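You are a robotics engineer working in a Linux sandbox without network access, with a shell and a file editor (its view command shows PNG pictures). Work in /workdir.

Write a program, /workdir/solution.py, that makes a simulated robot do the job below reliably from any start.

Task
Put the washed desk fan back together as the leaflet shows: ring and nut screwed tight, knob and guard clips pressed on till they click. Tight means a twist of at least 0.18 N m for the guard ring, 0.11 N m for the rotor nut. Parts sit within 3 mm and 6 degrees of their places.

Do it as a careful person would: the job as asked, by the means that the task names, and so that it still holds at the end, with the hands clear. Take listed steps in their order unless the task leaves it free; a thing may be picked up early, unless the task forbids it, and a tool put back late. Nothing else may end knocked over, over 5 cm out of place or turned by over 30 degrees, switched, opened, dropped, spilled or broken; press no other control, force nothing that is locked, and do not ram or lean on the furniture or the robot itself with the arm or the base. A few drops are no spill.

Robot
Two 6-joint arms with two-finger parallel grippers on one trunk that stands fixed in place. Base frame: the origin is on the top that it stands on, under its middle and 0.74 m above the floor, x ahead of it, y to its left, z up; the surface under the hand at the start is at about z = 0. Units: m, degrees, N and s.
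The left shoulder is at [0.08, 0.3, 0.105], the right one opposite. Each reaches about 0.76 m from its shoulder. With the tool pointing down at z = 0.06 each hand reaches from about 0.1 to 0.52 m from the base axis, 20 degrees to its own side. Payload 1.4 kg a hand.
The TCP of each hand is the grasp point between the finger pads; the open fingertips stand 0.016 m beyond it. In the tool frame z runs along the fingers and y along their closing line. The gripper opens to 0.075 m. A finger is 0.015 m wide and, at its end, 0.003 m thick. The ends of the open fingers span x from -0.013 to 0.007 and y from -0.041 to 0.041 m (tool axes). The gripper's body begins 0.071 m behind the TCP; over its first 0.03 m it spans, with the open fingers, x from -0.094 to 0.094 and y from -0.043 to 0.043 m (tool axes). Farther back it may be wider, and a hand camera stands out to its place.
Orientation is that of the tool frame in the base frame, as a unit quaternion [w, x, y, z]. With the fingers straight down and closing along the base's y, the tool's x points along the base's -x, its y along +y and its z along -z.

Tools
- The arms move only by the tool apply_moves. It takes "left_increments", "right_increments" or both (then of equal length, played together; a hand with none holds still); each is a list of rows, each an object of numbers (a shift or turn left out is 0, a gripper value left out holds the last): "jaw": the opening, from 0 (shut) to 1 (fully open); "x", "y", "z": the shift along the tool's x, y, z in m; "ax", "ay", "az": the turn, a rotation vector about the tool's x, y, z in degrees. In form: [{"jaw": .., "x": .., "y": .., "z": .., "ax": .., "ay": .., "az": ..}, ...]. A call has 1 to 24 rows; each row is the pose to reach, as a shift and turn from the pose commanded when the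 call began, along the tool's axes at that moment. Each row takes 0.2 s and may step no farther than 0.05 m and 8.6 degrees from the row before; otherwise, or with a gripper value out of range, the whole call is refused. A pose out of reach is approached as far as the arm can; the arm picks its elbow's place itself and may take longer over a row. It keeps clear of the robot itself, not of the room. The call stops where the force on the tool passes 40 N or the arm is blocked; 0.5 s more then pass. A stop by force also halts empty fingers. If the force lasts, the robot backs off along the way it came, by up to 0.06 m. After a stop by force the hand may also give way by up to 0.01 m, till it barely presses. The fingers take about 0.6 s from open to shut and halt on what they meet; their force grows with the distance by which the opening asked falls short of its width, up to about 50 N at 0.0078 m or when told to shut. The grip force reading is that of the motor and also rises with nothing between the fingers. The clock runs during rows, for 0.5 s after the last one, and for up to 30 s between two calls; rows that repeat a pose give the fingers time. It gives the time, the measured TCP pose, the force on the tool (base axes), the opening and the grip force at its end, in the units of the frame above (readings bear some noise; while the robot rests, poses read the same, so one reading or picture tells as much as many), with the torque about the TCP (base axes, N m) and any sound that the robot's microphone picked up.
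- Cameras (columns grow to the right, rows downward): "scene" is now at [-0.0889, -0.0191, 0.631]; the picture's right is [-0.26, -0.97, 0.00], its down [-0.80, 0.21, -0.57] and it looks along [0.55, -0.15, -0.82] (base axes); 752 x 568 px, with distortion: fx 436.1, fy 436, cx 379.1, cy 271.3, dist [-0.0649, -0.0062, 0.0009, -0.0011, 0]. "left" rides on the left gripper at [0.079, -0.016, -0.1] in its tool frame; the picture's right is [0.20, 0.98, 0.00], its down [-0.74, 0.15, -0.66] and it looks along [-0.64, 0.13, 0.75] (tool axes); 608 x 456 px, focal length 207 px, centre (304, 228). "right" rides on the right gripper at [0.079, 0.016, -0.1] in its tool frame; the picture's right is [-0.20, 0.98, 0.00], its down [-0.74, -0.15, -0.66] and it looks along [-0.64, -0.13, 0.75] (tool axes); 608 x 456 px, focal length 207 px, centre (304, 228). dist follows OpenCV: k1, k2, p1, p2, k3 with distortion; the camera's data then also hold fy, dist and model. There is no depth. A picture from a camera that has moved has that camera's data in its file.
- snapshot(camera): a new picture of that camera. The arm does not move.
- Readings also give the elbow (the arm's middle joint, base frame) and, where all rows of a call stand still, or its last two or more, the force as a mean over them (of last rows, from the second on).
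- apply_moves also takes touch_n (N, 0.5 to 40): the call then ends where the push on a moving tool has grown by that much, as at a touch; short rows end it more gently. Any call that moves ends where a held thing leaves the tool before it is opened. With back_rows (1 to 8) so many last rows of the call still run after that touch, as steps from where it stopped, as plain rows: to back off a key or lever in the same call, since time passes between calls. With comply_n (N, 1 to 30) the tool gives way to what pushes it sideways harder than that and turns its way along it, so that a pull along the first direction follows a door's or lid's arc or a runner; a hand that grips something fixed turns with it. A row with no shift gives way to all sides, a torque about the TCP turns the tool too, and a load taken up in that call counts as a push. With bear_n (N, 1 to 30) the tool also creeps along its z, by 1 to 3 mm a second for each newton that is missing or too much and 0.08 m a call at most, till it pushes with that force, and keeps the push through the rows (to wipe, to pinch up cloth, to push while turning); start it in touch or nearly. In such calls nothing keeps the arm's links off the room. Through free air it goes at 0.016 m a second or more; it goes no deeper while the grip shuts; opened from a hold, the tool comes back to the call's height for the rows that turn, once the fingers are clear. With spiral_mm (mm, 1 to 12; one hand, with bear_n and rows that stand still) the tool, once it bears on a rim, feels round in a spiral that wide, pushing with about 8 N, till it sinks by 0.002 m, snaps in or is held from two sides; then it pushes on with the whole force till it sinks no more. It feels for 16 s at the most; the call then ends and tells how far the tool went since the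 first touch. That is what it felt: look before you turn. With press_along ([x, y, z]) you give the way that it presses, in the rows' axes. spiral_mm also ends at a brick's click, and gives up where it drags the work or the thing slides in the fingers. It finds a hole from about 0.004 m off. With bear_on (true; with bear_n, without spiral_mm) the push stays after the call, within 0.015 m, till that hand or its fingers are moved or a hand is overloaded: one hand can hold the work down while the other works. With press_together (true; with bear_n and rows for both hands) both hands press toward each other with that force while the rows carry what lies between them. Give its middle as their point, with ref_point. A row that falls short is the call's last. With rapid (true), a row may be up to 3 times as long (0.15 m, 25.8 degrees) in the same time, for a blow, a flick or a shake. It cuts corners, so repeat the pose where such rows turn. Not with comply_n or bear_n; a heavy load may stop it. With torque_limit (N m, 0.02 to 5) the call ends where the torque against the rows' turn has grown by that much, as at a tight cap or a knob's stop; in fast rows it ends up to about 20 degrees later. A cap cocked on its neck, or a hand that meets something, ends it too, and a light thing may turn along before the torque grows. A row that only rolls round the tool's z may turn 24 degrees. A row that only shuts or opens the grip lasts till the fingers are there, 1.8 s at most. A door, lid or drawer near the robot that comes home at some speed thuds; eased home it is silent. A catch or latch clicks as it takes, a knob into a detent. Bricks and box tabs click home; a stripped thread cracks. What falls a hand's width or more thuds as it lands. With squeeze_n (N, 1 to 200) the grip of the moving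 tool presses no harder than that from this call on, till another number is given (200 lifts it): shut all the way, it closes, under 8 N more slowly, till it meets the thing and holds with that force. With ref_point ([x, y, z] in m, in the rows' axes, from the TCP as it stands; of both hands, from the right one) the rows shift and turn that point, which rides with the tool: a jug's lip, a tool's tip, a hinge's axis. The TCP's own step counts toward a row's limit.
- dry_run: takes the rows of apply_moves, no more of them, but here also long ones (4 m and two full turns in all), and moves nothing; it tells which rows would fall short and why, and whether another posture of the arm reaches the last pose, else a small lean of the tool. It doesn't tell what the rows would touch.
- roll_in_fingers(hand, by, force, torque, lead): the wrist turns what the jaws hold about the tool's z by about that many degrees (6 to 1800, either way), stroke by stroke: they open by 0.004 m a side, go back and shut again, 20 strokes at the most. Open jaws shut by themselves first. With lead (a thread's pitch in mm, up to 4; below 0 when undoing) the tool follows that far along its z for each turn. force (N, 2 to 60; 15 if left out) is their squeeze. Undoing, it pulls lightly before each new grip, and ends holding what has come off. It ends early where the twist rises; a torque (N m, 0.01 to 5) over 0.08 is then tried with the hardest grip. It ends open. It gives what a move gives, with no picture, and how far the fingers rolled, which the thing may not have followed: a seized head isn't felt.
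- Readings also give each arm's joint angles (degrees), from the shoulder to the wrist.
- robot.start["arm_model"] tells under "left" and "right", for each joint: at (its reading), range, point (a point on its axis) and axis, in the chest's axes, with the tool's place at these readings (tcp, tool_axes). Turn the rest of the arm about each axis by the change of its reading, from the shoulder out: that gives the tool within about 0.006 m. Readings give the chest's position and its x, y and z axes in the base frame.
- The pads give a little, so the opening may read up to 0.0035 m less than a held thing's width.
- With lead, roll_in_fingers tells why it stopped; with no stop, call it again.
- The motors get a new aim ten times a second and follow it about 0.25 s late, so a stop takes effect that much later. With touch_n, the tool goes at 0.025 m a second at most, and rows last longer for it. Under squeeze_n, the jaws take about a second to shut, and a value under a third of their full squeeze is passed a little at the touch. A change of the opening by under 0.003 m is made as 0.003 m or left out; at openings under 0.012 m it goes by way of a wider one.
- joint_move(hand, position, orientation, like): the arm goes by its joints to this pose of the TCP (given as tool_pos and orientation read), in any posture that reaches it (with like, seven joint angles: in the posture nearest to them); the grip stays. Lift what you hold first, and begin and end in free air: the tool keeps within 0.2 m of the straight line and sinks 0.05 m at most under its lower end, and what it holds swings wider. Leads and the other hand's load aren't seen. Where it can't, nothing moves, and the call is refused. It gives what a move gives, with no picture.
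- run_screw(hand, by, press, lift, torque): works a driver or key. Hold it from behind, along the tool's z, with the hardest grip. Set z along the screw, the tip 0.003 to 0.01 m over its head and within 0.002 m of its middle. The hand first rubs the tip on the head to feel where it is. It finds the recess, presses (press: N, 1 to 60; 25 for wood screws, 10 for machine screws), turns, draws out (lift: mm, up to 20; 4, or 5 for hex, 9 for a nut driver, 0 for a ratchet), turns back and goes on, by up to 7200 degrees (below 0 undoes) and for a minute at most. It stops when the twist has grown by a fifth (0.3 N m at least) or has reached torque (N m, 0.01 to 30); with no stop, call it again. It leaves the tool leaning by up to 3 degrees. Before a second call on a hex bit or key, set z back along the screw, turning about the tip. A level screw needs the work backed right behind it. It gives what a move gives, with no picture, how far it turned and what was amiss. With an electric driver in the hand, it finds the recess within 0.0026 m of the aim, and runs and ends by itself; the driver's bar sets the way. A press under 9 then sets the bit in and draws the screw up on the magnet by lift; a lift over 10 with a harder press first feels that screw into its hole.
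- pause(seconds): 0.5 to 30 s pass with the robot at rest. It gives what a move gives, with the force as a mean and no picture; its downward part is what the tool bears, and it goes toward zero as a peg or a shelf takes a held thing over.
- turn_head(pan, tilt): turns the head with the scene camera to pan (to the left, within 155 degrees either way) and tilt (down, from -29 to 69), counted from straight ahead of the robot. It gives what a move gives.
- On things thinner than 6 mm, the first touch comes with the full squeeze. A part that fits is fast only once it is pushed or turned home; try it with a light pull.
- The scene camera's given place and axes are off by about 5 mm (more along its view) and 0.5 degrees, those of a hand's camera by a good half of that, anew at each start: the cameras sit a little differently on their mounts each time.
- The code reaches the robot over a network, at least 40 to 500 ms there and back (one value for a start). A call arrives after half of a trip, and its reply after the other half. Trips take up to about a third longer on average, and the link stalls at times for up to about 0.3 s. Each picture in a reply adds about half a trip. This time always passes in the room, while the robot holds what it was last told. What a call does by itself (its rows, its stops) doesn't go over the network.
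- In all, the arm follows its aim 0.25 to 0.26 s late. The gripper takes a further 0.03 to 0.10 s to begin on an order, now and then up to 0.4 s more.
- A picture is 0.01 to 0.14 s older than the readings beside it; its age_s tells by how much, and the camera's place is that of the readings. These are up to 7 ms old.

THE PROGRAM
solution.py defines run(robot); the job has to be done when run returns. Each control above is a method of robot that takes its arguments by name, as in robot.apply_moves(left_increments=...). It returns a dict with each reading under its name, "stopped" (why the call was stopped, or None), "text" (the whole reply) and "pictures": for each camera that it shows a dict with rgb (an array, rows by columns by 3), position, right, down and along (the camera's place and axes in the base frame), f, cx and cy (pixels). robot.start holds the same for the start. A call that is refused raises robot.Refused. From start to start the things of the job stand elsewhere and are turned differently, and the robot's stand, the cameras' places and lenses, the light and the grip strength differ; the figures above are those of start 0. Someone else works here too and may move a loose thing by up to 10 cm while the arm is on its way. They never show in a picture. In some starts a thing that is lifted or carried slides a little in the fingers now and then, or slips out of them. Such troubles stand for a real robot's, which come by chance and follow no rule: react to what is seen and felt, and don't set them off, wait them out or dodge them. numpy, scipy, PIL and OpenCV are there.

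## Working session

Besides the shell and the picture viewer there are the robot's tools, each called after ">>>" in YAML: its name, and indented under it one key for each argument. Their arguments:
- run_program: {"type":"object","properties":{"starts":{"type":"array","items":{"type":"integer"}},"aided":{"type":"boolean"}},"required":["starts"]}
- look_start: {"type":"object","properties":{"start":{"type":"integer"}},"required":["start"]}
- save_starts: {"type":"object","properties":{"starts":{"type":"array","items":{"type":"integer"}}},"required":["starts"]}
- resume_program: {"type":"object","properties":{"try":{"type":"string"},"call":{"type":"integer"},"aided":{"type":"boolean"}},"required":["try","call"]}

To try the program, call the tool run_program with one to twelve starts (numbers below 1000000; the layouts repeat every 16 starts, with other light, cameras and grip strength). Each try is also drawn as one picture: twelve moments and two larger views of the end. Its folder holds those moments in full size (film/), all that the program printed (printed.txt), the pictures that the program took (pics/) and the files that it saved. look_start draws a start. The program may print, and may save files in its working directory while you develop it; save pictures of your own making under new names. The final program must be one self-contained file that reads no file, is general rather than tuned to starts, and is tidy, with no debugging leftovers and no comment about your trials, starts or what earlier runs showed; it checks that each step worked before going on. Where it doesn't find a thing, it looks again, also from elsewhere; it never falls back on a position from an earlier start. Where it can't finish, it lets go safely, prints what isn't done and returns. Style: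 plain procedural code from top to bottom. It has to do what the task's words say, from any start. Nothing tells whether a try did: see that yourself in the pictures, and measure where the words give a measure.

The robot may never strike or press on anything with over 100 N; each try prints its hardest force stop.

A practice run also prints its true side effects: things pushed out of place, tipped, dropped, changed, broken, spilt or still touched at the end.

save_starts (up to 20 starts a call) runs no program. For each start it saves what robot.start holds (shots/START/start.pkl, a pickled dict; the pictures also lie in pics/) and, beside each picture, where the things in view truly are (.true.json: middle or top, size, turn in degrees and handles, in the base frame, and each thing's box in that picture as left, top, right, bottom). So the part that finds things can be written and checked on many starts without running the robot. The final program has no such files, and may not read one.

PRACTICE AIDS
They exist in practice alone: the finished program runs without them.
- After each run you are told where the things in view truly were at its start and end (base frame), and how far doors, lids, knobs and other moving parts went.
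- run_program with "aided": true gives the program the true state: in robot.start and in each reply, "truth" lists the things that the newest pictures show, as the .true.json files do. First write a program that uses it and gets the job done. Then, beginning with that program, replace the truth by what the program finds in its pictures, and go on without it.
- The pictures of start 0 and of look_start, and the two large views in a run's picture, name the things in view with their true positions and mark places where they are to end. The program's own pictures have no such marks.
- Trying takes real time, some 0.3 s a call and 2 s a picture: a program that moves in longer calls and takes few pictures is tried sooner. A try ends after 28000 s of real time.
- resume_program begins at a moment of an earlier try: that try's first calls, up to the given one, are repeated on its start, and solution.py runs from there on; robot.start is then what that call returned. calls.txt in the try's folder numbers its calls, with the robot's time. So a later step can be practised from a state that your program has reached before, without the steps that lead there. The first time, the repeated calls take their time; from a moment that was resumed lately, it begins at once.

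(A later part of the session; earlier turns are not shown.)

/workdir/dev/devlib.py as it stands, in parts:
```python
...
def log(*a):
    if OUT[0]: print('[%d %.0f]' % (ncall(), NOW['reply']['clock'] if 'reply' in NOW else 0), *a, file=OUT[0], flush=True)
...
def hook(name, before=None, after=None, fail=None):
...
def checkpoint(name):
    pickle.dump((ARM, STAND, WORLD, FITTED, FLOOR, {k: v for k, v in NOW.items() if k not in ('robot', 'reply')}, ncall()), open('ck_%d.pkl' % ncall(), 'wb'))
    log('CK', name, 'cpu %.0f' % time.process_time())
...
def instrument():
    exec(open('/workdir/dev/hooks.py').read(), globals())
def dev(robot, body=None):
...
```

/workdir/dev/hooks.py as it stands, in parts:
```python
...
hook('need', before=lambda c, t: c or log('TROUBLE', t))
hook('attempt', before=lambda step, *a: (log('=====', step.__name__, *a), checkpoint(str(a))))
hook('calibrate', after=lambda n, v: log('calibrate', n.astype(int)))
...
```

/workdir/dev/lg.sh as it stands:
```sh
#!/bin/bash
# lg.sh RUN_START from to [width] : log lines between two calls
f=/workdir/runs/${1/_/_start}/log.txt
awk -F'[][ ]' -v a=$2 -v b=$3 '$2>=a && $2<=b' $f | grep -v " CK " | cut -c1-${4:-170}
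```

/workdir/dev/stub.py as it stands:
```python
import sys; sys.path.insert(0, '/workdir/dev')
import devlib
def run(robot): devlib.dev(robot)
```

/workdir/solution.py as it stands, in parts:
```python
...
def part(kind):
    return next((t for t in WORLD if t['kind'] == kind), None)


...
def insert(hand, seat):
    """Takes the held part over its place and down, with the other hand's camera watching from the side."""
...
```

>>> run_program:
  starts: [209,212,213,216,217,220]

```text
start 209: the program ran to its end; ended at 1821 s after 766 calls; force stops 0; side effects: none; picture: runs/052_start209/film.png
truly, at the start (base frame, m): desk fan body middle [0.367, -0.091, 0.084], turned -105.0 degrees; rear guard middle [0.453, 0.274, 0.037], turned 89.0 degrees; fan rotor middle [0.254, -0.329, 0.02], turned -55.0 degrees; front guard middle [0.397, -0.482, 0.029], turned -90.0 degrees; speed knob middle [0.264, 0.343, 0.013], turned -144.0 degrees; guard ring middle [0.391, 0.104, 0.011], turned -122.0 degrees; rotor nut middle [0.243, 0.212, 0.015], turned 129.0 degrees; guard clip middle [0.197, 0.124, 0.013], turned 125.0 degrees; guard clip middle [0.235, 0.146, 0.013], turned 52.0 degrees; guard clip middle [0.27, -0.569, 0.013], turned 18.0 degrees; guard clip middle [0.211, -0.498, 0.013], turned 91.0 degrees; left fan tray middle [0.335, 0.225, 0.006], turned -90.0 degrees; right fan tray middle [0.335, -0.415, 0.006], turned -90.0 degrees; daisy t-shirt middle [0.282, 0.537, 0.044], its own corners (two of the hem, then the upper outer ends) [[0.29, 0.443, 0.003], [0.264, 0.547, 0.002], [0.411, 0.456, 0.012], [0.223, 0.468, 0.001]], the middle of its top edge [0.314, 0.647, 0.005], 12% lying open; desk fan leaflet middle [0.597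, -0.095, 0.133], turned -90.0 degrees
truly, at the end (base frame, m): desk fan body middle [0.235, -0.026, 0.084], turned -99.0 degrees; rear guard middle [0.269, -0.032, 0.136], turned 80.0 degrees; fan rotor middle [0.268, -0.032, 0.141], turned -10.0 degrees; front guard middle [0.269, -0.031, 0.177], turned -10.0 degrees; speed knob middle [0.158, -0.014, 0.03], turned 100.0 degrees; guard ring middle [0.268, -0.032, 0.115], turned -156.0 degrees; rotor nut middle [0.268, -0.032, 0.166], turned 58.0 degrees; guard clip middle [0.186, -0.09, 0.165], turned 137.0 degrees; guard clip middle [0.21, 0.051, 0.165], turned -2.0 degrees; guard clip middle [0.327, -0.114, 0.165], turned 170.0 degrees; guard clip middle [0.351, 0.027, 0.165], turned 179.0 degrees; daisy t-shirt middle [0.282, 0.537, 0.044], its own corners (two of the hem, then the upper outer ends) [[0.29, 0.443, 0.003], [0.264, 0.547, 0.002], [0.411, 0.456, 0.012], [0.223, 0.468, 0.001]], the middle of its top edge [0.314, 0.647, 0.005], 12% lying open; right fan tray middle [0.335, -0.415, 0.006], turned -90.0 degrees; left fan tray middle [0.335, 0.225, 0.006], turned -90.0 degrees
The fan is put together.

start 212: the program ran to its end; ended at 1512 s after 782 calls; force stops 0; side effects: none; picture: runs/052_start212/film.png
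truly, at the start (base frame, m): desk fan body middle [0.391, 0.175, 0.084], turned 87.0 degrees; rear guard middle [0.42, 0.571, 0.036], turned 18.0 degrees; fan rotor middle [0.304, -0.079, 0.02], turned -55.0 degrees; front guard middle [0.447, -0.232, 0.029], turned -90.0 degrees; speed knob middle [0.27, 0.328, 0.013], turned 0.0 degrees; guard ring middle [0.451, 0.375, 0.011], turned -16.0 degrees; rotor nut middle [0.344, 0.414, 0.015], turned -117.0 degrees; guard clip middle [0.245, 0.544, 0.013], turned -123.0 degrees; guard clip middle [0.304, 0.321, 0.013], turned 86.0 degrees; guard clip middle [0.211, -0.231, 0.008], turned -179.0 degrees; guard clip middle [0.517, -0.113, 0.013], turned 96.0 degrees; right fan tray middle [0.385, -0.165, 0.006], turned -90.0 degrees; left fan tray middle [0.385, 0.475, 0.006], turned -90.0 degrees; desk fan leaflet middle [0.647, 0.155, 0.133], turned -90.0 degrees
truly, at the end (base frame, m): desk fan body middle [0.29, 0.137, 0.084], turned 85.0 degrees; rear guard middle [0.257, 0.14, 0.136], turned -4.0 degrees; fan rotor middle [0.256, 0.14, 0.141], turned -5.0 degrees; front guard middle [0.257, 0.139, 0.177], turned -4.0 degrees; speed knob middle [0.368, 0.131, 0.03], turned -21.0 degrees; guard ring middle [0.256, 0.14, 0.115], turned -72.0 degrees; rotor nut middle [0.256, 0.14, 0.166], turned 179.0 degrees; guard clip middle [0.323, 0.064, 0.165], turned 152.0 degrees; guard clip middle [0.19, 0.215, 0.165], turned 114.0 degrees; guard clip middle [0.181, 0.073, 0.165], turned -108.0 degrees; guard clip middle [0.332, 0.206, 0.165], turned -111.0 degrees; left fan tray middle [0.385, 0.475, 0.006], turned -90.0 degrees; right fan tray middle [0.385, -0.165, 0.006], turned -90.0 degrees; daisy t-shirt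 middle [0.332, 0.787, 0.044], its own corners (two of the hem, then the upper outer ends) [[0.34, 0.693, 0.003], [0.314, 0.797, 0.002], [0.461, 0.706, 0.012], [0.273, 0.718, 0.001]], the middle of its top edge [0.364, 0.897, 0.005], 12% lying open
Setback: the clip has been moved.
The fan is put together.

start 213: the program ran to its end; ended at 1844 s after 836 calls; force stops 0; side effects: none; picture: runs/052_start213/film.png
truly, at the start (base frame, m): desk fan body middle [0.412, 0.202, 0.084], turned -83.0 degrees; rear guard middle [0.443, 0.537, 0.036], turned -90.0 degrees; fan rotor middle [0.304, -0.079, 0.02], turned -55.0 degrees; front guard middle [0.447, -0.232, 0.029], turned -90.0 degrees; speed knob middle [0.268, 0.444, 0.013], turned -163.0 degrees; guard ring middle [0.477, 0.337, 0.011], turned -118.0 degrees; rotor nut middle [0.415, 0.358, 0.015], turned -86.0 degrees; guard clip middle [0.368, 0.385, 0.013], turned 19.0 degrees; guard clip middle [0.306, 0.355, 0.013], turned 169.0 degrees; guard clip middle [0.458, -0.09, 0.013], turned -23.0 degrees; guard clip middle [0.245, -0.217, 0.013], turned 23.0 degrees; right fan tray middle [0.385, -0.165, 0.006], turned -90.0 degrees; left fan tray middle [0.385, 0.475, 0.006], turned -90.0 degrees; desk fan leaflet middle [0.647, 0.155, 0.133], turned -90.0 degrees
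truly, at the end (base frame, m): desk fan body middle [0.233, 0.139, 0.084], turned -91.0 degrees; rear guard middle [0.267, 0.137, 0.136], turned 178.0 degrees; fan rotor middle [0.267, 0.138, 0.141], turned -4.0 degrees; front guard middle [0.267, 0.137, 0.177], turned -1.0 degrees; speed knob middle [0.155, 0.14, 0.03], turned 60.0 degrees; guard ring middle [0.267, 0.138, 0.115], turned -106.0 degrees; rotor nut middle [0.267, 0.138, 0.166], turned -136.0 degrees; guard clip middle [0.336, 0.064, 0.165], turned -14.0 degrees; guard clip middle [0.198, 0.211, 0.165], turned 138.0 degrees; guard clip middle [0.341, 0.207, 0.165], turned 61.0 degrees; guard clip middle [0.194, 0.068, 0.165], turned 100.0 degrees; left fan tray middle [0.385, 0.475, 0.006], turned -90.0 degrees; right fan tray middle [0.385, -0.165, 0.006], turned -90.0 degrees; daisy t-shirt middle [0.332, 0.787, 0.044], its own corners (two of the hem, then the upper outer ends) [[0.34, 0.693, 0.003], [0.314, 0.797, 0.002], [0.461, 0.706, 0.012], [0.273, 0.718, 0.001]], the middle of its top edge [0.364, 0.897, 0.005], 12% lying open
Setback: the clip does not click.
The fan is put together.

start 216: the program ran to its end; ended at 1795 s after 819 calls; force stops 0; side effects: none; picture: runs/052_start216/film.png
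truly, at the start (base frame, m): desk fan body middle [0.364, -0.055, 0.084], turned -95.0 degrees; rear guard middle [0.429, 0.293, 0.036], turned 109.0 degrees; fan rotor middle [0.254, -0.329, 0.02], turned -55.0 degrees; front guard middle [0.397, -0.482, 0.029], turned -90.0 degrees; speed knob middle [0.227, 0.215, 0.013], turned -168.0 degrees; guard ring middle [0.392, 0.124, 0.011], turned 171.0 degrees; rotor nut middle [0.272, 0.222, 0.015], turned 80.0 degrees; guard clip middle [0.329, 0.154, 0.013], turned 82.0 degrees; guard clip middle [0.198, 0.108, 0.013], turned -157.0 degrees; guard clip middle [0.271, -0.564, 0.013], turned 148.0 degrees; guard clip middle [0.225, -0.594, 0.008], turned 138.0 degrees; left fan tray middle [0.335, 0.225, 0.006], turned -90.0 degrees; right fan tray middle [0.335, -0.415, 0.006], turned -90.0 degrees; daisy t-shirt middle [0.282, 0.537, 0.044], its own corners (two of the hem, then the upper outer ends) [[0.29, 0.443, 0.003], [0.264, 0.547, 0.002], [0.411, 0.456, 0.012], [0.223, 0.468, 0.001]], the middle of its top edge [0.314, 0.647, 0.005], 12% lying open; desk fan leaflet middle [0.597, -0.095, 0.133], turned -90.0 degrees
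truly, at the end (base frame, m): desk fan body middle [0.248, -0.031, 0.084], turned -94.0 degrees; rear guard middle [0.282, -0.033, 0.136], turned 85.0 degrees; fan rotor middle [0.282, -0.033, 0.141], turned -7.0 degrees; front guard middle [0.283, -0.033, 0.177], turned -5.0 degrees; speed knob middle [0.171, -0.026, 0.03], turned 109.0 degrees; guard ring middle [0.282, -0.033, 0.115], turned 127.0 degrees; rotor nut middle [0.282, -0.033, 0.166], turned 67.0 degrees; guard clip middle [0.205, -0.098, 0.165], turned 102.0 degrees; guard clip middle [0.218, 0.044, 0.165], turned 146.0 degrees; guard clip middle [0.347, -0.111, 0.165], turned 3.0 degrees; guard clip middle [0.36, 0.031, 0.165], turned -88.0 degrees; daisy t-shirt middle [0.282, 0.537, 0.044], its own corners (two of the hem, then the upper outer ends) [[0.29, 0.443, 0.003], [0.264, 0.547, 0.002], [0.411, 0.456, 0.012], [0.223, 0.468, 0.001]], the middle of its top edge [0.314, 0.647, 0.005], 12% lying open; right fan tray middle [0.335, -0.415, 0.006], turned -90.0 degrees; left fan tray middle [0.335, 0.225, 0.006], turned -90.0 degrees
Setback: the ring has been moved.
The fan is put together.

start 217: the program ran to its end; ended at 1605 s after 735 calls; force stops 0; side effects: none; picture: runs/052_start217/film.png
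truly, at the start (base frame, m): desk fan body middle [0.409, -0.045, 0.084], turned -81.0 degrees; rear guard middle [0.371, 0.378, 0.036], turned 87.0 degrees; fan rotor middle [0.304, -0.279, 0.02], turned -55.0 degrees; front guard middle [0.447, -0.432, 0.029], turned -90.0 degrees; speed knob middle [0.238, 0.224, 0.013], turned 77.0 degrees; guard ring middle [0.5, 0.086, 0.006], turned -31.0 degrees; rotor nut middle [0.4, 0.18, 0.015], turned 170.0 degrees; guard clip middle [0.213, 0.339, 0.013], turned -178.0 degrees; guard clip middle [0.244, 0.281, 0.013], turned 8.0 degrees; guard clip middle [0.504, -0.287, 0.013], turned 3.0 degrees; guard clip middle [0.301, -0.494, 0.013], turned -70.0 degrees; left fan tray middle [0.357, 0.294, 0.006], turned -83.0 degrees; right fan tray middle [0.385, -0.365, 0.006], turned -90.0 degrees; daisy t-shirt middle [0.332, 0.587, 0.044], its own corners (two of the hem, then the upper outer ends) [[0.34, 0.493, 0.003], [0.314, 0.597, 0.002], [0.461, 0.506, 0.012], [0.273, 0.518, 0.001]], the middle of its top edge [0.364, 0.697, 0.005], 12% lying open; desk fan leaflet middle [0.647, -0.045, 0.133], turned -90.0 degrees
truly, at the end (base frame, m): desk fan body middle [0.237, -0.006, 0.084], turned -86.0 degrees; rear guard middle [0.27, -0.003, 0.136], turned 5.0 degrees; fan rotor middle [0.271, -0.003, 0.141], turned 4.0 degrees; front guard middle [0.271, -0.003, 0.177], turned 5.0 degrees; speed knob middle [0.159, -0.012, 0.03], turned -7.0 degrees; guard ring middle [0.271, -0.003, 0.115], turned -60.0 degrees; rotor nut middle [0.271, -0.003, 0.166], turned 124.0 degrees; guard clip middle [0.193, 0.063, 0.165], turned -152.0 degrees; guard clip middle [0.205, -0.08, 0.165], turned -30.0 degrees; guard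 clip middle [0.347, -0.068, 0.165], turned 151.0 degrees; guard clip middle [0.336, 0.074, 0.165], turned 27.0 degrees; daisy t-shirt middle [0.332, 0.587, 0.044], its own corners (two of the hem, then the upper outer ends) [[0.34, 0.493, 0.003], [0.314, 0.597, 0.002], [0.461, 0.506, 0.012], [0.273, 0.518, 0.001]], the middle of its top edge [0.364, 0.697, 0.005], 12% lying open; right fan tray middle [0.385, -0.365, 0.006], turned -90.0 degrees; left fan tray middle [0.357, 0.294, 0.006], turned -83.0 degrees
The fan is put together.

start 220: the program ran to its end; ended at 1654 s after 789 calls; force stops 0; side effects: none; picture: runs/052_start220/film.png
truly, at the start (base frame, m): desk fan body middle [0.427, -0.057, 0.084], turned -87.0 degrees; rear guard middle [0.458, 0.343, 0.036], turned -57.0 degrees; fan rotor middle [0.304, -0.279, 0.02], turned -55.0 degrees; front guard middle [0.447, -0.432, 0.029], turned -90.0 degrees; speed knob middle [0.244, 0.142, 0.013], turned -44.0 degrees; guard ring middle [0.462, 0.154, 0.011], turned -91.0 degrees; rotor nut middle [0.309, 0.183, 0.015], turned 62.0 degrees; guard clip middle [0.232, 0.33, 0.013], turned 83.0 degrees; guard clip middle [0.232, 0.296, 0.013], turned 53.0 degrees; guard clip middle [0.318, -0.462, 0.013], turned 32.0 degrees; guard clip middle [0.31, -0.412, 0.013], turned 25.0 degrees; left fan tray middle [0.374, 0.265, 0.006], turned -91.0 degrees; right fan tray middle [0.385, -0.365, 0.006], turned -90.0 degrees; daisy t-shirt middle [0.332, 0.587, 0.044], its own corners (two of the hem, then the upper outer ends) [[0.34, 0.493, 0.003], [0.314, 0.597, 0.002], [0.461, 0.506, 0.012], [0.273, 0.518, 0.001]], the middle of its top edge [0.364, 0.697, 0.005], 12% lying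 open; desk fan leaflet middle [0.647, -0.045, 0.133], turned -90.0 degrees
truly, at the end (base frame, m): desk fan body middle [0.236, -0.026, 0.084], turned -93.0 degrees; rear guard middle [0.27, -0.028, 0.136], turned -93.0 degrees; fan rotor middle [0.27, -0.028, 0.141], turned -4.0 degrees; front guard middle [0.27, -0.028, 0.177], turned -3.0 degrees; speed knob middle [0.158, -0.022, 0.03], turned -73.0 degrees; guard ring middle [0.27, -0.028, 0.115], turned -132.0 degrees; rotor nut middle [0.27, -0.028, 0.166], turned 37.0 degrees; guard clip middle [0.195, -0.095, 0.165], turned 85.0 degrees; guard clip middle [0.203, 0.047, 0.165], turned -53.0 degrees; guard clip middle [0.337, -0.104, 0.165], turned 128.0 degrees; guard clip middle [0.346, 0.039, 0.165], turned 99.0 degrees; daisy t-shirt middle [0.332, 0.587, 0.044], its own corners (two of the hem, then the upper outer ends) [[0.34, 0.493, 0.003], [0.314, 0.597, 0.002], [0.461, 0.506, 0.012], [0.273, 0.518, 0.001]], the middle of its top edge [0.364, 0.697, 0.005], 12% lying open; right fan tray middle [0.385, -0.365, 0.006], turned -90.0 degrees; left fan tray middle [0.374, 0.265, 0.006], turned -91.0 degrees
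Setback: the other arm is in the way.
The fan is put together.
```

```bash
cd /workdir && for f in runs/0[3-5]*/log.txt; do grep -H "left the fingers\|thud\|slipp\|left the" $f | cut -c6-200 | head -3; done; ls -d runs/0[3-4]*/ | wc -l; cat runs/0[34]*/printed.txt | grep Setback | sort | uniq -c | sort -rn
```

```text
035_start128/log.txt:[95 234]   >> apply_moves None heard: thud, thud, thud
035_start128/log.txt:[99 250] TROUBLE the knob has left the fingers
035_start131/log.txt:[954 1858]   >> apply_moves stopped in row 24 (left hand): the held thing left the tool; the commanded pose is now the measured one heard: thud|stopped in row 24 (left hand):
040_start147/log.txt:[805 1544]   >> apply_moves None heard: thud
042_start151/log.txt:[391 855]   >> apply_moves stopped in row 9 (right hand): the held thing left the tool; the commanded pose is now the measured one stopped in row 9 (right hand): the held thi
045_start156/log.txt:[71 125]   >> apply_moves stopped in row 5 (right hand): the held thing left the tool; the commanded pose is now the measured one stopped in row 5 (right hand): the held thin
045_start158/log.txt:[416 737]   >> apply_moves stopped in row 7 (right hand): the held thing left the tool; the commanded pose is now the measured one stopped in row 7 (right hand): the held thi
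79
     42 Setback: cannot look at the body.
     26 Setback: no way to put the clip down.
     25 Setback: the clip does not click.
     13 Setback: the fan is not where it was.
     10 Setback: no way down to the clip.
      9 Setback: cannot get a good grip on the clip.
      7 Setback: the clip has been moved.
      7 Setback: cannot look at the clip.
      6 Setback: row 1 steps farther than a row can; nothing moved.
      6 Setback: cannot look at the fan.
      5 Setback: the rotor is not where it was seen.
      5 Setback: cannot turn the clip over.
      4 Setback: the knob is not where it was seen.
      4 Setback: no nut is found.
      3 Setback: no way down to the nut.
      3 Setback: cannot look at the rotor.
      2 Setback: the rear guard does not sit right.
      2 Setback: the nut has been moved.
      2 Setback: the nut does not sit right.
      2 Setback: the knob has been moved.
      2 Setback: no way to the ring.
      2 Setback: missed the rotor.
      2 Setback: cannot make out the clip in the fingers.
      1 Setback: the ring is not down on its seat.
      1 Setback: the ring has been moved.
      1 Setback: the rear guard is not where it was seen.
      1 Setback: the rear guard has been moved.
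      1 Setback: the nut does not go on.
      1 Setback: the knob has left the fingers.
      1 Setback: the clip is not where it was seen.
      1 Setback: the body met something.
      1 Setback: row 2 steps farther than a row can; nothing moved.
      1 Setback: no way over the place of the rotor.
      1 Setback: no way over the place of the rear guard.
      1 Setback: no way over the place of the nut.
      1 Setback: missed the clip.
      1 Setback: it found no way there; nothing moved.
      1 Setback: cannot make out the rotor in the fingers.
      1 Setback: cannot lift the rotor.
```

```bash
cd /workdir && for a in "035_131 940 1000" "042_151 380 430" "045_156 60 100" "045_158 405 450"; do echo "== $a"; dev/lg.sh $a 150 | grep -v "choose\|no travel\|rim at" | head -14; done
```

```text
== 035_131 940 1000
[945 1842] examine left clip (296.4 332.6 21.6 | 1.1 0.9 -94.4) INV f0.87 T(301 331 5 | tilt 180 yaw 125) d296
[945 1842] turn_over left (296.4 332.6 21.6 | 1.1 0.9 -94.4) INV
[951 1856] take left clip f0.85 gap 13.3 grip err [-0.1   0.02  0.16] d297
[953 1858]   load clip f1.00 dgrip [ 0.3 -0.1  1.2  0.   0.  -0. ] d298
[953 1858] put_down left (314.5 333.5 16.8 | 8.3 -65.3 24.1)
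[954 1858]   >> apply_moves stopped in row 24 (left hand): the held thing left the tool; the commanded pose is now the measured one heard: thud|stoppe
[954 1864] TROUBLE no way to put the clip down
[972 1897] found body 0.64 (263 -3) clip 0.92 (362 342) clip 0.90 (329 165) clip 0.90 (326 -432) clip 0.82 (464 -312) back 0.56 {'left': np.float64(0.
[978 1909] examine right clip (324.4 -431.2 6.6 | -3.3 -1.7 1.7) f0.93 T(327 -431 5 | tilt 0 yaw -129) d308
[988 1927] take right clip f0.94 gap 12.9 grip err [ 2.6  -0.07 -0.18] d309
[990 1929]   load clip f0.71 dgrip [-1.7  0.1 -0.7 -0.   0.   0. ] d310
[993 1942] watch left True dist 189
[993 1942] line_up (71.8 71.9 167.0 | -0.0 0.0 -100.0)
[995 1942]   load clip f0.72 dgrip [-0.1  0.1  1.   0.   1.9 -0. ] rel (73.3 74.1 181.3 | 1.6 -1.0 -99.5) fan f0.66 d311
== 042_151 380 430
[382 839] examine right rotor (304.9 -76.5 8.1 | 0.1 0.2 28.6) f0.84  d99
[388 852] take right rotor f0.69 gap 32.2 grip err [-0.49 -0.    0.11] d100
[390 855]   load rotor f0.40 dgrip [-4.1  0.4 -1.5 -0.3  0.8  0.5] d103
[391 855]   >> apply_moves stopped in row 9 (right hand): the held thing left the tool; the commanded pose is now the measured one stopped in row 9 (r
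[391 859] TROUBLE no way over the place of the rotor
[411 898] fan (265.7 149.0 0.4 | 0.0 0.1 -179.6) f0.78 l0.87 d104
[411 898] found body 0.76 (266 149) front guard 0.65 (449 -231) rotor 0.87 (317 -60) nut 0.90 (410 384) clip 0.91 (320 453) clip 0.86 (386 297) clip 0
[417 915] fan (265.5 148.7 1.1 | -0.1 0.3 -179.4) f0.84 l0.88 d105
[417 915] stray False rotor (-2.3 1.1 164.2 | -8.1 -6.0 -91.7) f0.22 l0.00 d107
[424 935] examine right rotor (317.7 -62.4 8.9 | 2.8 -0.1 26.0) f0.86  d108
[430 949] take right rotor f0.69 gap 32.2 grip err [ 1.32 -0.   -0.44] d109
== 045_156 60 100
[64 114] examine right body (458.5 -58.1 -0.1 | 0.0 0.1 -177.4) f0.90 T(461 -55 0 | tilt 0 yaw -177) d3
[64 114] spot (260.0 -30.0 0.0 | -0.0 0.0 -177.4)
[70 125] take right body f0.92 gap 24.8 grip err [-0.79 -0.   -0.11] d4
[71 125]   >> apply_moves stopped in row 5 (right hand): the held thing left the tool; the commanded pose is now the measured one stopped in row 5 (ri
[71 127] TROUBLE the body met something
[93 163] fan (460.0 -58.0 -0.6 | 0.0 -0.1 -177.8) f0.87 l0.94 d6
[93 163] found body 0.62 (460 -58) front guard 0.66 (449 -438) rear guard 0.68 (458 339) rotor 0.84 (305 -279) ring 0.85 (461 153) nut 0.87 (308 180) 
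[99 178] examine right body (458.4 -58.6 0.4 | 0.1 0.1 -177.7) f0.88 T(461 -57 0 | tilt 0 yaw -178) d7
[99 178] spot (260.0 -30.0 0.0 | -0.0 0.0 -177.7)
== 045_158 405 450
[407 724] examine right rotor (299.4 -81.0 7.0 | 0.2 0.3 35.8) f0.83 T(304 -79 5 | tilt 0 yaw -55) d278
[415 737] take right rotor f0.72 gap 33.6 grip err [-0.   -0.   -0.07] d279
[416 737]   >> apply_moves stopped in row 7 (right hand): the held thing left the tool; the commanded pose is now the measured one stopped in row 7 (r
[416 739] TROUBLE cannot lift the rotor
[436 772] fan (263.3 140.2 0.1 | 0.1 0.1 176.0) f0.78 l0.86 d281
[436 772] found body 0.74 (263 140) front guard 0.72 (446 -234) rotor 0.86 (299 -81) nut 0.86 (323 357) clip 0.90 (299 402) clip 0.83 (251 -213) clip 
[442 786] examine right rotor (298.4 -82.0 7.0 | 0.3 0.2 32.8) f0.86 T(303 -80 5 | tilt 0 yaw -58) d282
[449 798] take right rotor f0.74 gap 33.6 grip err [-0.35  0.   -0.15] d283
```

```bash
cd /workdir && grep -c "fan is not where" runs/0[34]*/printed.txt | grep -v ":0"; echo; grep -H "TROUBLE.*\(moved\|not where it was seen\)" runs/04[4-9]*/log.txt | cut -c6-120; sed -n 1,400p src/e_fitting.py
```

```text
runs/036_start145/printed.txt:4
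runs/040_start147/printed.txt:1
runs/045_start156/printed.txt:1
runs/045_start159/printed.txt:7

045_start157/log.txt:[193 340] TROUBLE the ring has been moved
045_start157/log.txt:[606 1187] TROUBLE the clip has been moved
045_start157/log.txt:[662 1301] TROUBLE the clip is not where it was seen
047_start172/log.txt:[579 1121] TROUBLE the clip has been moved
047_start173/log.txt:[702 1433] TROUBLE the clip has been moved
047_start175/log.txt:[557 1246] TROUBLE the clip has been moved
048_start165/log.txt:[578 1228] TROUBLE the clip has been moved
048_start166/log.txt:[707 1397] TROUBLE the clip has been moved
048_start171/log.txt:[913 1846] TROUBLE the clip has been moved
049_start174/log.txt:[131 230] TROUBLE the rear guard has been moved
049_start180/log.txt:[334 591] TROUBLE the nut has been moved
049_start187/log.txt:[141 246] TROUBLE the rear guard is not where it was seen


# ----------------------------------------------------------------- fitting
# A thing is a dict with its kind, its pose and its doubt: how far that pose may be off, along
# and about the base axes or those of its frame. Fitting moves things till their outlines lie on
# the pictures' edges.

RIGID, STEADY, LOOSE = (1e-6, 1e-6), (0.4 * MM, 0.08 * DEG), (4 * MM, 1 * DEG)    # how far a view may sway


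def thing(kind, place, across=3 * MM, up=1.5 * MM, lean=0.3 * DEG, turn=2 * DEG):
    doubt = np.array([across, across, up, lean, lean, turn])
    return dict(kind=kind, shape=SHAPES[kind], pose=place, doubt=doubt, fits=0., lugs=0.)


def colour_share(rgb, colour):
    """From 0 to 1, how much these pixels look like the colour."""
    r, g, b = np.moveaxis(np.log(np.asarray(rgb, np.float32) + 6), -1, 0)
    if colour == 'green':
        value = (np.minimum(g - r, g - b) - 0.05) / 0.08
    elif colour == 'orange':
        value = (r - g - 0.42) / 0.2
    else:
        value = np.minimum((r - g + 0.04) / 0.06, (0.33 - r + g) / 0.1)
    return np.clip(value + 0.5, 0, 1)


def blockers(view, things):
    """The solids that may hide something in this view, each with its pose."""
    found = [(t['pose'], s) for t in things for s in t['shape']['solids']]
    for hand, (q, slack, opening) in view['arms'].items():
        if (hand, 'solids') not in view:
            view[hand, 'solids'] = gripper_solids(opening)
        own = view['pose'] @ inv(ARM[hand]['camera'] @ ARM[hand]['mount'])
        tool = own if hand == view['name'] else true_tool(hand, q, slack)
        found += [(tool, s) for s in view[hand, 'solids']]
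    return found


def unhidden(eye, points, solids, own):
    """Whether each point is seen from the eye. Own names the solid whose outline it is part of."""
    seen = np.ones(len(points), bool)
    length = np.linalg.norm(points - eye, axis=1)
    ways = (points - eye) / length[:, None]
    for place, s in solids:
        centre = apply(place, s['centre']) - eye
        near = np.flatnonzero(seen & (centre @ centre - (ways @ centre) ** 2 < s['radius'] ** 2) & (own != id(s)))
        normals = s['planes'][:, :3] @ place[:3, :3].T
        rate = ways[near] @ normals.T
        cross = -(normals @ (eye - place[:3, 3]) + s['planes'][:, 3]) / np.where(np.abs(rate) < 1e-9, 1e-9, rate)
        enter, leave = np.where(rate < 0, cross, 0).max(1), np.where(rate < 0, 9, cross).min(1)
        seen[near] = np.minimum(leave, length[near]) - enter < np.where(leave > length[near] - MM, 1.2 * MM, 0.)
    return seen


def outline_of(view, place, s, spacing):
    """Points and tangents round a solid's silhouette."""
    local = apply(inv(view['pose']) @ place, s['points'])
    if local[:, 2].min() < 0.005:
        return np.zeros((0, 2, 3))
    flat = local[:, :2] / local[:, 2:] * view['f']
    order = cv2.convexHull(flat.astype(np.float32), returnPoints=False).ravel()
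    order = np.append(order, order[0])
    way = np.append(0, np.cumsum(np.linalg.norm(np.diff(flat[order], axis=0), axis=1) + 1e-9))
    stops = np.linspace(0, way[-1], int(np.clip(way[-1] / spacing, 12, 240)), endpoint=False)
    k = np.searchsorted(way, stops, 'right') - 1
    a, b = s['points'][order[k]], s['points'][order[k + 1]]
    points = a + (b - a) * ((stops - way[k]) / np.diff(way)[k])[:, None]
    return np.stack([points, (b - a) / np.linalg.norm(b - a, axis=1)[:, None]], 1)


def traces(view, item, solids, spacing=2.5):
    """The visible points of a thing's outlines, edges and wires, with their normals in the picture."""
    form, place, eye = item['shape'], item['pose'], view['pose'][:3, 3]
    to_eye = apply(inv(place), eye) - form['edges'][:, 0]
    facing = np.einsum('nkj,nj->nk', form['edges'][:, 2:], to_eye / np.linalg.norm(to_eye, axis=1)[:, None]).max(1) > 0.05
    groups = [('edge', 0, form['edges'][facing, :2]), ('wire', 0, form['wires'])]
    groups += [(s['colour'], id(s), outline_of(view, place, s, spacing)) for s in form['solids'] if s['colour']]
    rows = np.vstack([g[2] for g in groups])
    sort, own = (np.repeat([g[k] for g in groups], [len(g[2]) for g in groups]) for k in (0, 1))
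    points = apply(place, rows[:, 0])
    pixels = project(view, points)
    along = project(view, points + 1e-4 * rows[:, 1] @ place[:3, :3].T) - pixels
    along /= np.linalg.norm(along, axis=1)[:, None] + 1e-12
    depth = apply(inv(view['pose']), points)[:, 2]
    keep = inside(view, pixels, 3) & (depth > 0.02)
    keep[keep] = unhidden(eye, points[keep], solids, own[keep])
    last = len(keep) - 1 - np.unique(np.round(pixels[::-1] / 1.5) @ [1, 4096], return_index=True)[1]
    keep &= np.isin(np.arange(len(keep)), last) | (own != 0)
    return dict(local=rows[keep, 0], points=points[keep], pixels=pixels[keep], sort=sort[keep], own=own[keep],
                normals=along[keep, ::-1] * [1, -1], scale=view['f'][0] / depth[keep])


def find_edges(view, trace, span):
    """For each traced point: how far along its normal the picture's edge lies, and how clear it is."""
    if 'smooth' not in view:
        view['smooth'] = cv2.GaussianBlur(view['rgb'].astype(np.float32), (0, 0), 0.6)
    steps = np.arange(-span - 4, span + 4.1, 0.5)
    line = trace['pixels'][:, None] + steps[:, None] * trace['normals'][:, None]
    sideways = trace['normals'][:, None, ::-1] * [1, -1]
    profile = sum(sample(view['smooth'], line + k * sideways) for k in (-1, 0, 1)) / 3
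    shifted = lambda k: profile[:, 8 + k:len(steps) - 8 + k]
    level = np.sqrt(shifted(0).mean(2) + 25)
    strength = np.linalg.norm(shifted(1) - shifted(-1), axis=2) / level
    for colour in ('green', 'orange', 'cream'):
        rows = trace['sort'] == colour
        within, beyond = colour_share(shifted(-4)[rows], colour), colour_share(shifted(4)[rows], colour)
        strength[rows] *= (0.15 + 0.85 * within) * (1 - 0.4 * beyond * (colour != 'cream'))
    for k, rows in ((3, trace['scale'] < 1000), (5, trace['scale'] >= 1000)):
        rows = rows & (trace['sort'] == 'wire')
        ridge = (2 * shifted(0) - shifted(k) - shifted(-k))[rows].mean(2)
        strength[rows] = np.maximum(ridge - 0.3 * np.abs(shifted(k) - shifted(-k))[rows].mean(2), 0) / level[rows]
    steps, before, here, after = steps[9:-9], strength[:, :-2], strength[:, 1:-1], strength[:, 2:]
    merit = np.sqrt(here) * ((here >= before) & (here > after)) * np.exp(-0.5 * (steps / (0.6 * span)) ** 2)
    rows, best = np.arange(len(merit)), merit.argmax(1)
    before, here, after = before[rows, best], here[rows, best], after[rows, best]
    offset = steps[best] + np.clip(0.25 * (after - before) / np.maximum(2 * here - before - after, 1e-6), -0.25, 0.25)
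    return offset, np.clip((here - 0.25) / 0.9, 0, 1) * (merit[rows, best] > 0)


def right_colour(views, item, others):
    """How much of a small part's face has its colour in these views."""
    s = item['shape']['solids'][0]
    points, shares = apply(item['pose'], s['centre'] + 0.7 * (s['points'] - s['centre'])), [[1.]]
    for view in views:
        pixels = project(view, points)
        seen = inside(view, pixels) & unhidden(view['pose'][:3, 3], points, blockers(view, others), np.zeros(len(points)))
        shares.append(colour_share(sample(view['rgb'], pixels[None])[0], s['colour'])[seen])
    return np.concatenate(shares).mean()


def leeway(item):
    """The steps that the doubt stands for, as columns; the last one is a spin about the thing's own axis."""
    frame = item.get('frame', pose(item['pose'][:3, 3]))
    lever = np.block([[np.eye(3), skew(frame[:3, 3] - item['pose'][:3, 3])], [np.zeros((3, 3)), np.eye(3)]])
    spin = np.append(np.zeros(3), item.get('spin', 0.) * item['pose'][:3, 2])
    return np.c_[lever @ np.kron(np.eye(2), frame[:3, :3]) * item['doubt'], spin]


def fit(views, things, others=(), spans=(3, 2.2, 1.5, 1, 0.7), sways=None):
    """Refines the things' poses, and a little the views'. Each thing is told how well it fits: in all, at its lugs
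    and in the last view.

    Bright things look a little larger than they are, so in each view each outline may swell or shrink."""
    views = [dict(view, doubt=np.repeat(sway, 3)) for view, sway in zip(views, sways or [STEADY] * len(views))]
    movers = list(things) + views
    first = [m['pose'] for m in movers]
    swell = np.zeros(len(things) * len(views))
    prior = block_diag(*[np.linalg.inv(s @ s.T) for s in map(leeway, movers)], np.eye(len(swell)) / 0.4 ** 2)
    for span in spans:
        rows, misses, weights, notes = [np.zeros((0, len(prior)))], [[]], [[]], [np.zeros((0, 3))]
        for v, view in enumerate(views):
            solids = blockers(view, list(things) + list(others))
            for k, item in enumerate(things):
                trace = traces(view, item, solids)
                points = trace['points']
                if len(points) < 4:
                    continue
                pixels = round(np.clip(span * MM * np.median(trace['scale']), 2 + (span > 2), 12))
                offset, clarity = find_edges(view, trace, pixels)
                slope = np.stack([((project(view, points + e) - trace['pixels']) * trace['normals']).sum(1)
                                  for e in 1e-5 * np.eye(3)], 1) / 1e-5
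                j = np.zeros((len(points), len(prior)))
                for m, sign in ((k, 1), (len(things) + v, -1)):
                    j[:, 6 * m:6 * m + 6] = sign * np.c_[slope, np.cross(points - movers[m]['pose'][:3, 3], slope)]
                outer = j[:, 6 * len(movers) + v * len(things) + k] = trace['own'] != 0
                rows, misses = rows + [j / pixels], misses + [(offset - outer * swell[v * len(things) + k]) / pixels]
                weights.append(clarity)
                notes.append(np.c_[np.tile([k, v], (len(points), 1)), np.linalg.norm(trace['local'][:, :2], axis=1)])
        j, miss, clarity, note = (np.concatenate(a) for a in (rows, misses, weights, notes))
        drift = np.concatenate([gap(a, m['pose']) for a, m in zip(first, movers)] + [swell])
        step = np.zeros(len(prior))
        for width in (0.6, 0.4, 0.3, 0.3):
            weight = 5 * clarity / (1 + ((miss - j @ step) / width) ** 2) ** 2
            step = np.linalg.solve(j.T * weight @ j + prior, j.T * weight @ miss - prior @ drift)
        for k, mover in enumerate(movers):
            mover['pose'] = nudged(mover['pose'], step[6 * k:6 * k + 6])
        swell += step[6 * len(movers):]
    hit = (np.abs(miss - j @ step) < 0.4) * np.minimum(1, 3 * clarity)
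    share = lambda chosen, usual=0.: (hit[chosen].sum() + usual * max(0, 20 - chosen.sum())) / max(20, chosen.sum())
    owner, seer, radius = note.T
    for k, item in enumerate(things):
        item.update(fits=share(owner == k), lugs=share((owner == k) & (radius > 0.094), 0.35),
                    last=share((owner == k) & (seer == len(views) - 1), 0.35))
        if not item['shape']['folds']:
            item['fits'] *= min(1., 0.15 + 1.6 * right_colour(views, item, [t for t in (*things, *others) if t is not item]))
    return views


def edge_field(view, blur):
    """Per pixel, how surely an edge runs there and which way: the structure tensor, normalised."""
    if ('field', blur) not in view:
        image = np.sqrt(cv2.GaussianBlur(view['rgb'].astype(np.float32), (0, 0), 0.7) + 15)
        gx, gy = (cv2.Sobel(image, cv2.CV_32F, *d) / 8 for d in ((1, 0), (0, 1)))
        parts = np.stack([(gx * gx - gy * gy).sum(2), 2 * (gx * gy).sum(2), (gx * gx + gy * gy).sum(2)], 2)
        parts = parts[..., :2] / (parts[..., 2:] + 0.3 ** 2)
        view['field', blur] = cv2.GaussianBlur(parts, (0, 0), blur)
    return view['field', blur]


def scores(view, item, steps, blur, others=()):
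    """How well the thing's traces lie on edges of the picture after each of these steps."""
    trace = traces(view, item, blockers(view, [item, *others]))
    pick = np.unique(np.linspace(0, len(trace['points']) - 1, 300).astype(int))[:len(trace['points'])]
    if len(pick) < 8:
        return np.zeros(len(steps))
    arms, (nx, ny) = trace['points'][pick] - item['pose'][:3, 3], trace['normals'][pick].T
    pixels = project(view, trace['points'][pick] + steps[:, None, :3] + np.cross(steps[:, None, 3:], arms))
    field = sample(edge_field(view, blur), pixels) * inside(view, pixels)[..., None]
    return (field[..., 0] * (nx * nx - ny * ny) + field[..., 1] * 2 * nx * ny).mean(1)


def search(views, item, others=(), seed=0):
    """Moves the thing to the place within its doubt where it lies best on the pictures' edges."""
    draws = np.random.default_rng(seed).standard_normal((1200, 7)).clip(-2.2, 2.2) @ leeway(item).T
    draws[0] = 0
    for size, blur, count in ((1., 3., 1200), (0.4, 1.5, 600), (0.15, 1., 600)):
        merit = sum(scores(view, item, draws[:count] * size, blur, others) for view in views)
        item['pose'] = nudged(item['pose'], size * draws[merit.argmax()])
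    return item
```

```bash
cd /workdir && cp solution.py solution_052.py && cp dev/stub.py solution.py && python - <<'EOF'
s=open('dev/hooks.py').read()
s=s.replace("hook('attempt', before=lambda step, *a: (log('=====', step.__name__, *a), checkpoint(str(a))))",
"""def _traced(step):
    def f(*a):
        try: return step(*a)
        except RuntimeError: raise
        except Exception: log('BUG', traceback.format_exc()); raise
    f.__name__ = step.__name__; return f
_attempt = attempt
def attempt(step, *a):
    log('=====', step.__name__, *a); 'kind' in (part('body') or {}) and checkpoint(str(a))
    return _attempt(_traced(step), *a)
survey = _traced(survey); empty_hands = _traced(empty_hands)""")
open('dev/hooks.py','w').write(s)
EOF
python - <<'EOF'
import sys; sys.path.insert(0,'/workdir/dev')
import devlib
devlib.instrument(); print('ok', devlib.attempt(lambda: None))
EOF
rm -rf runs/03*/pics runs/04[0-4]*/pics; df -h /workdir | tail -1
```

```text
ok True
/dev/vda        252G  9.2G   72G  12% /
```

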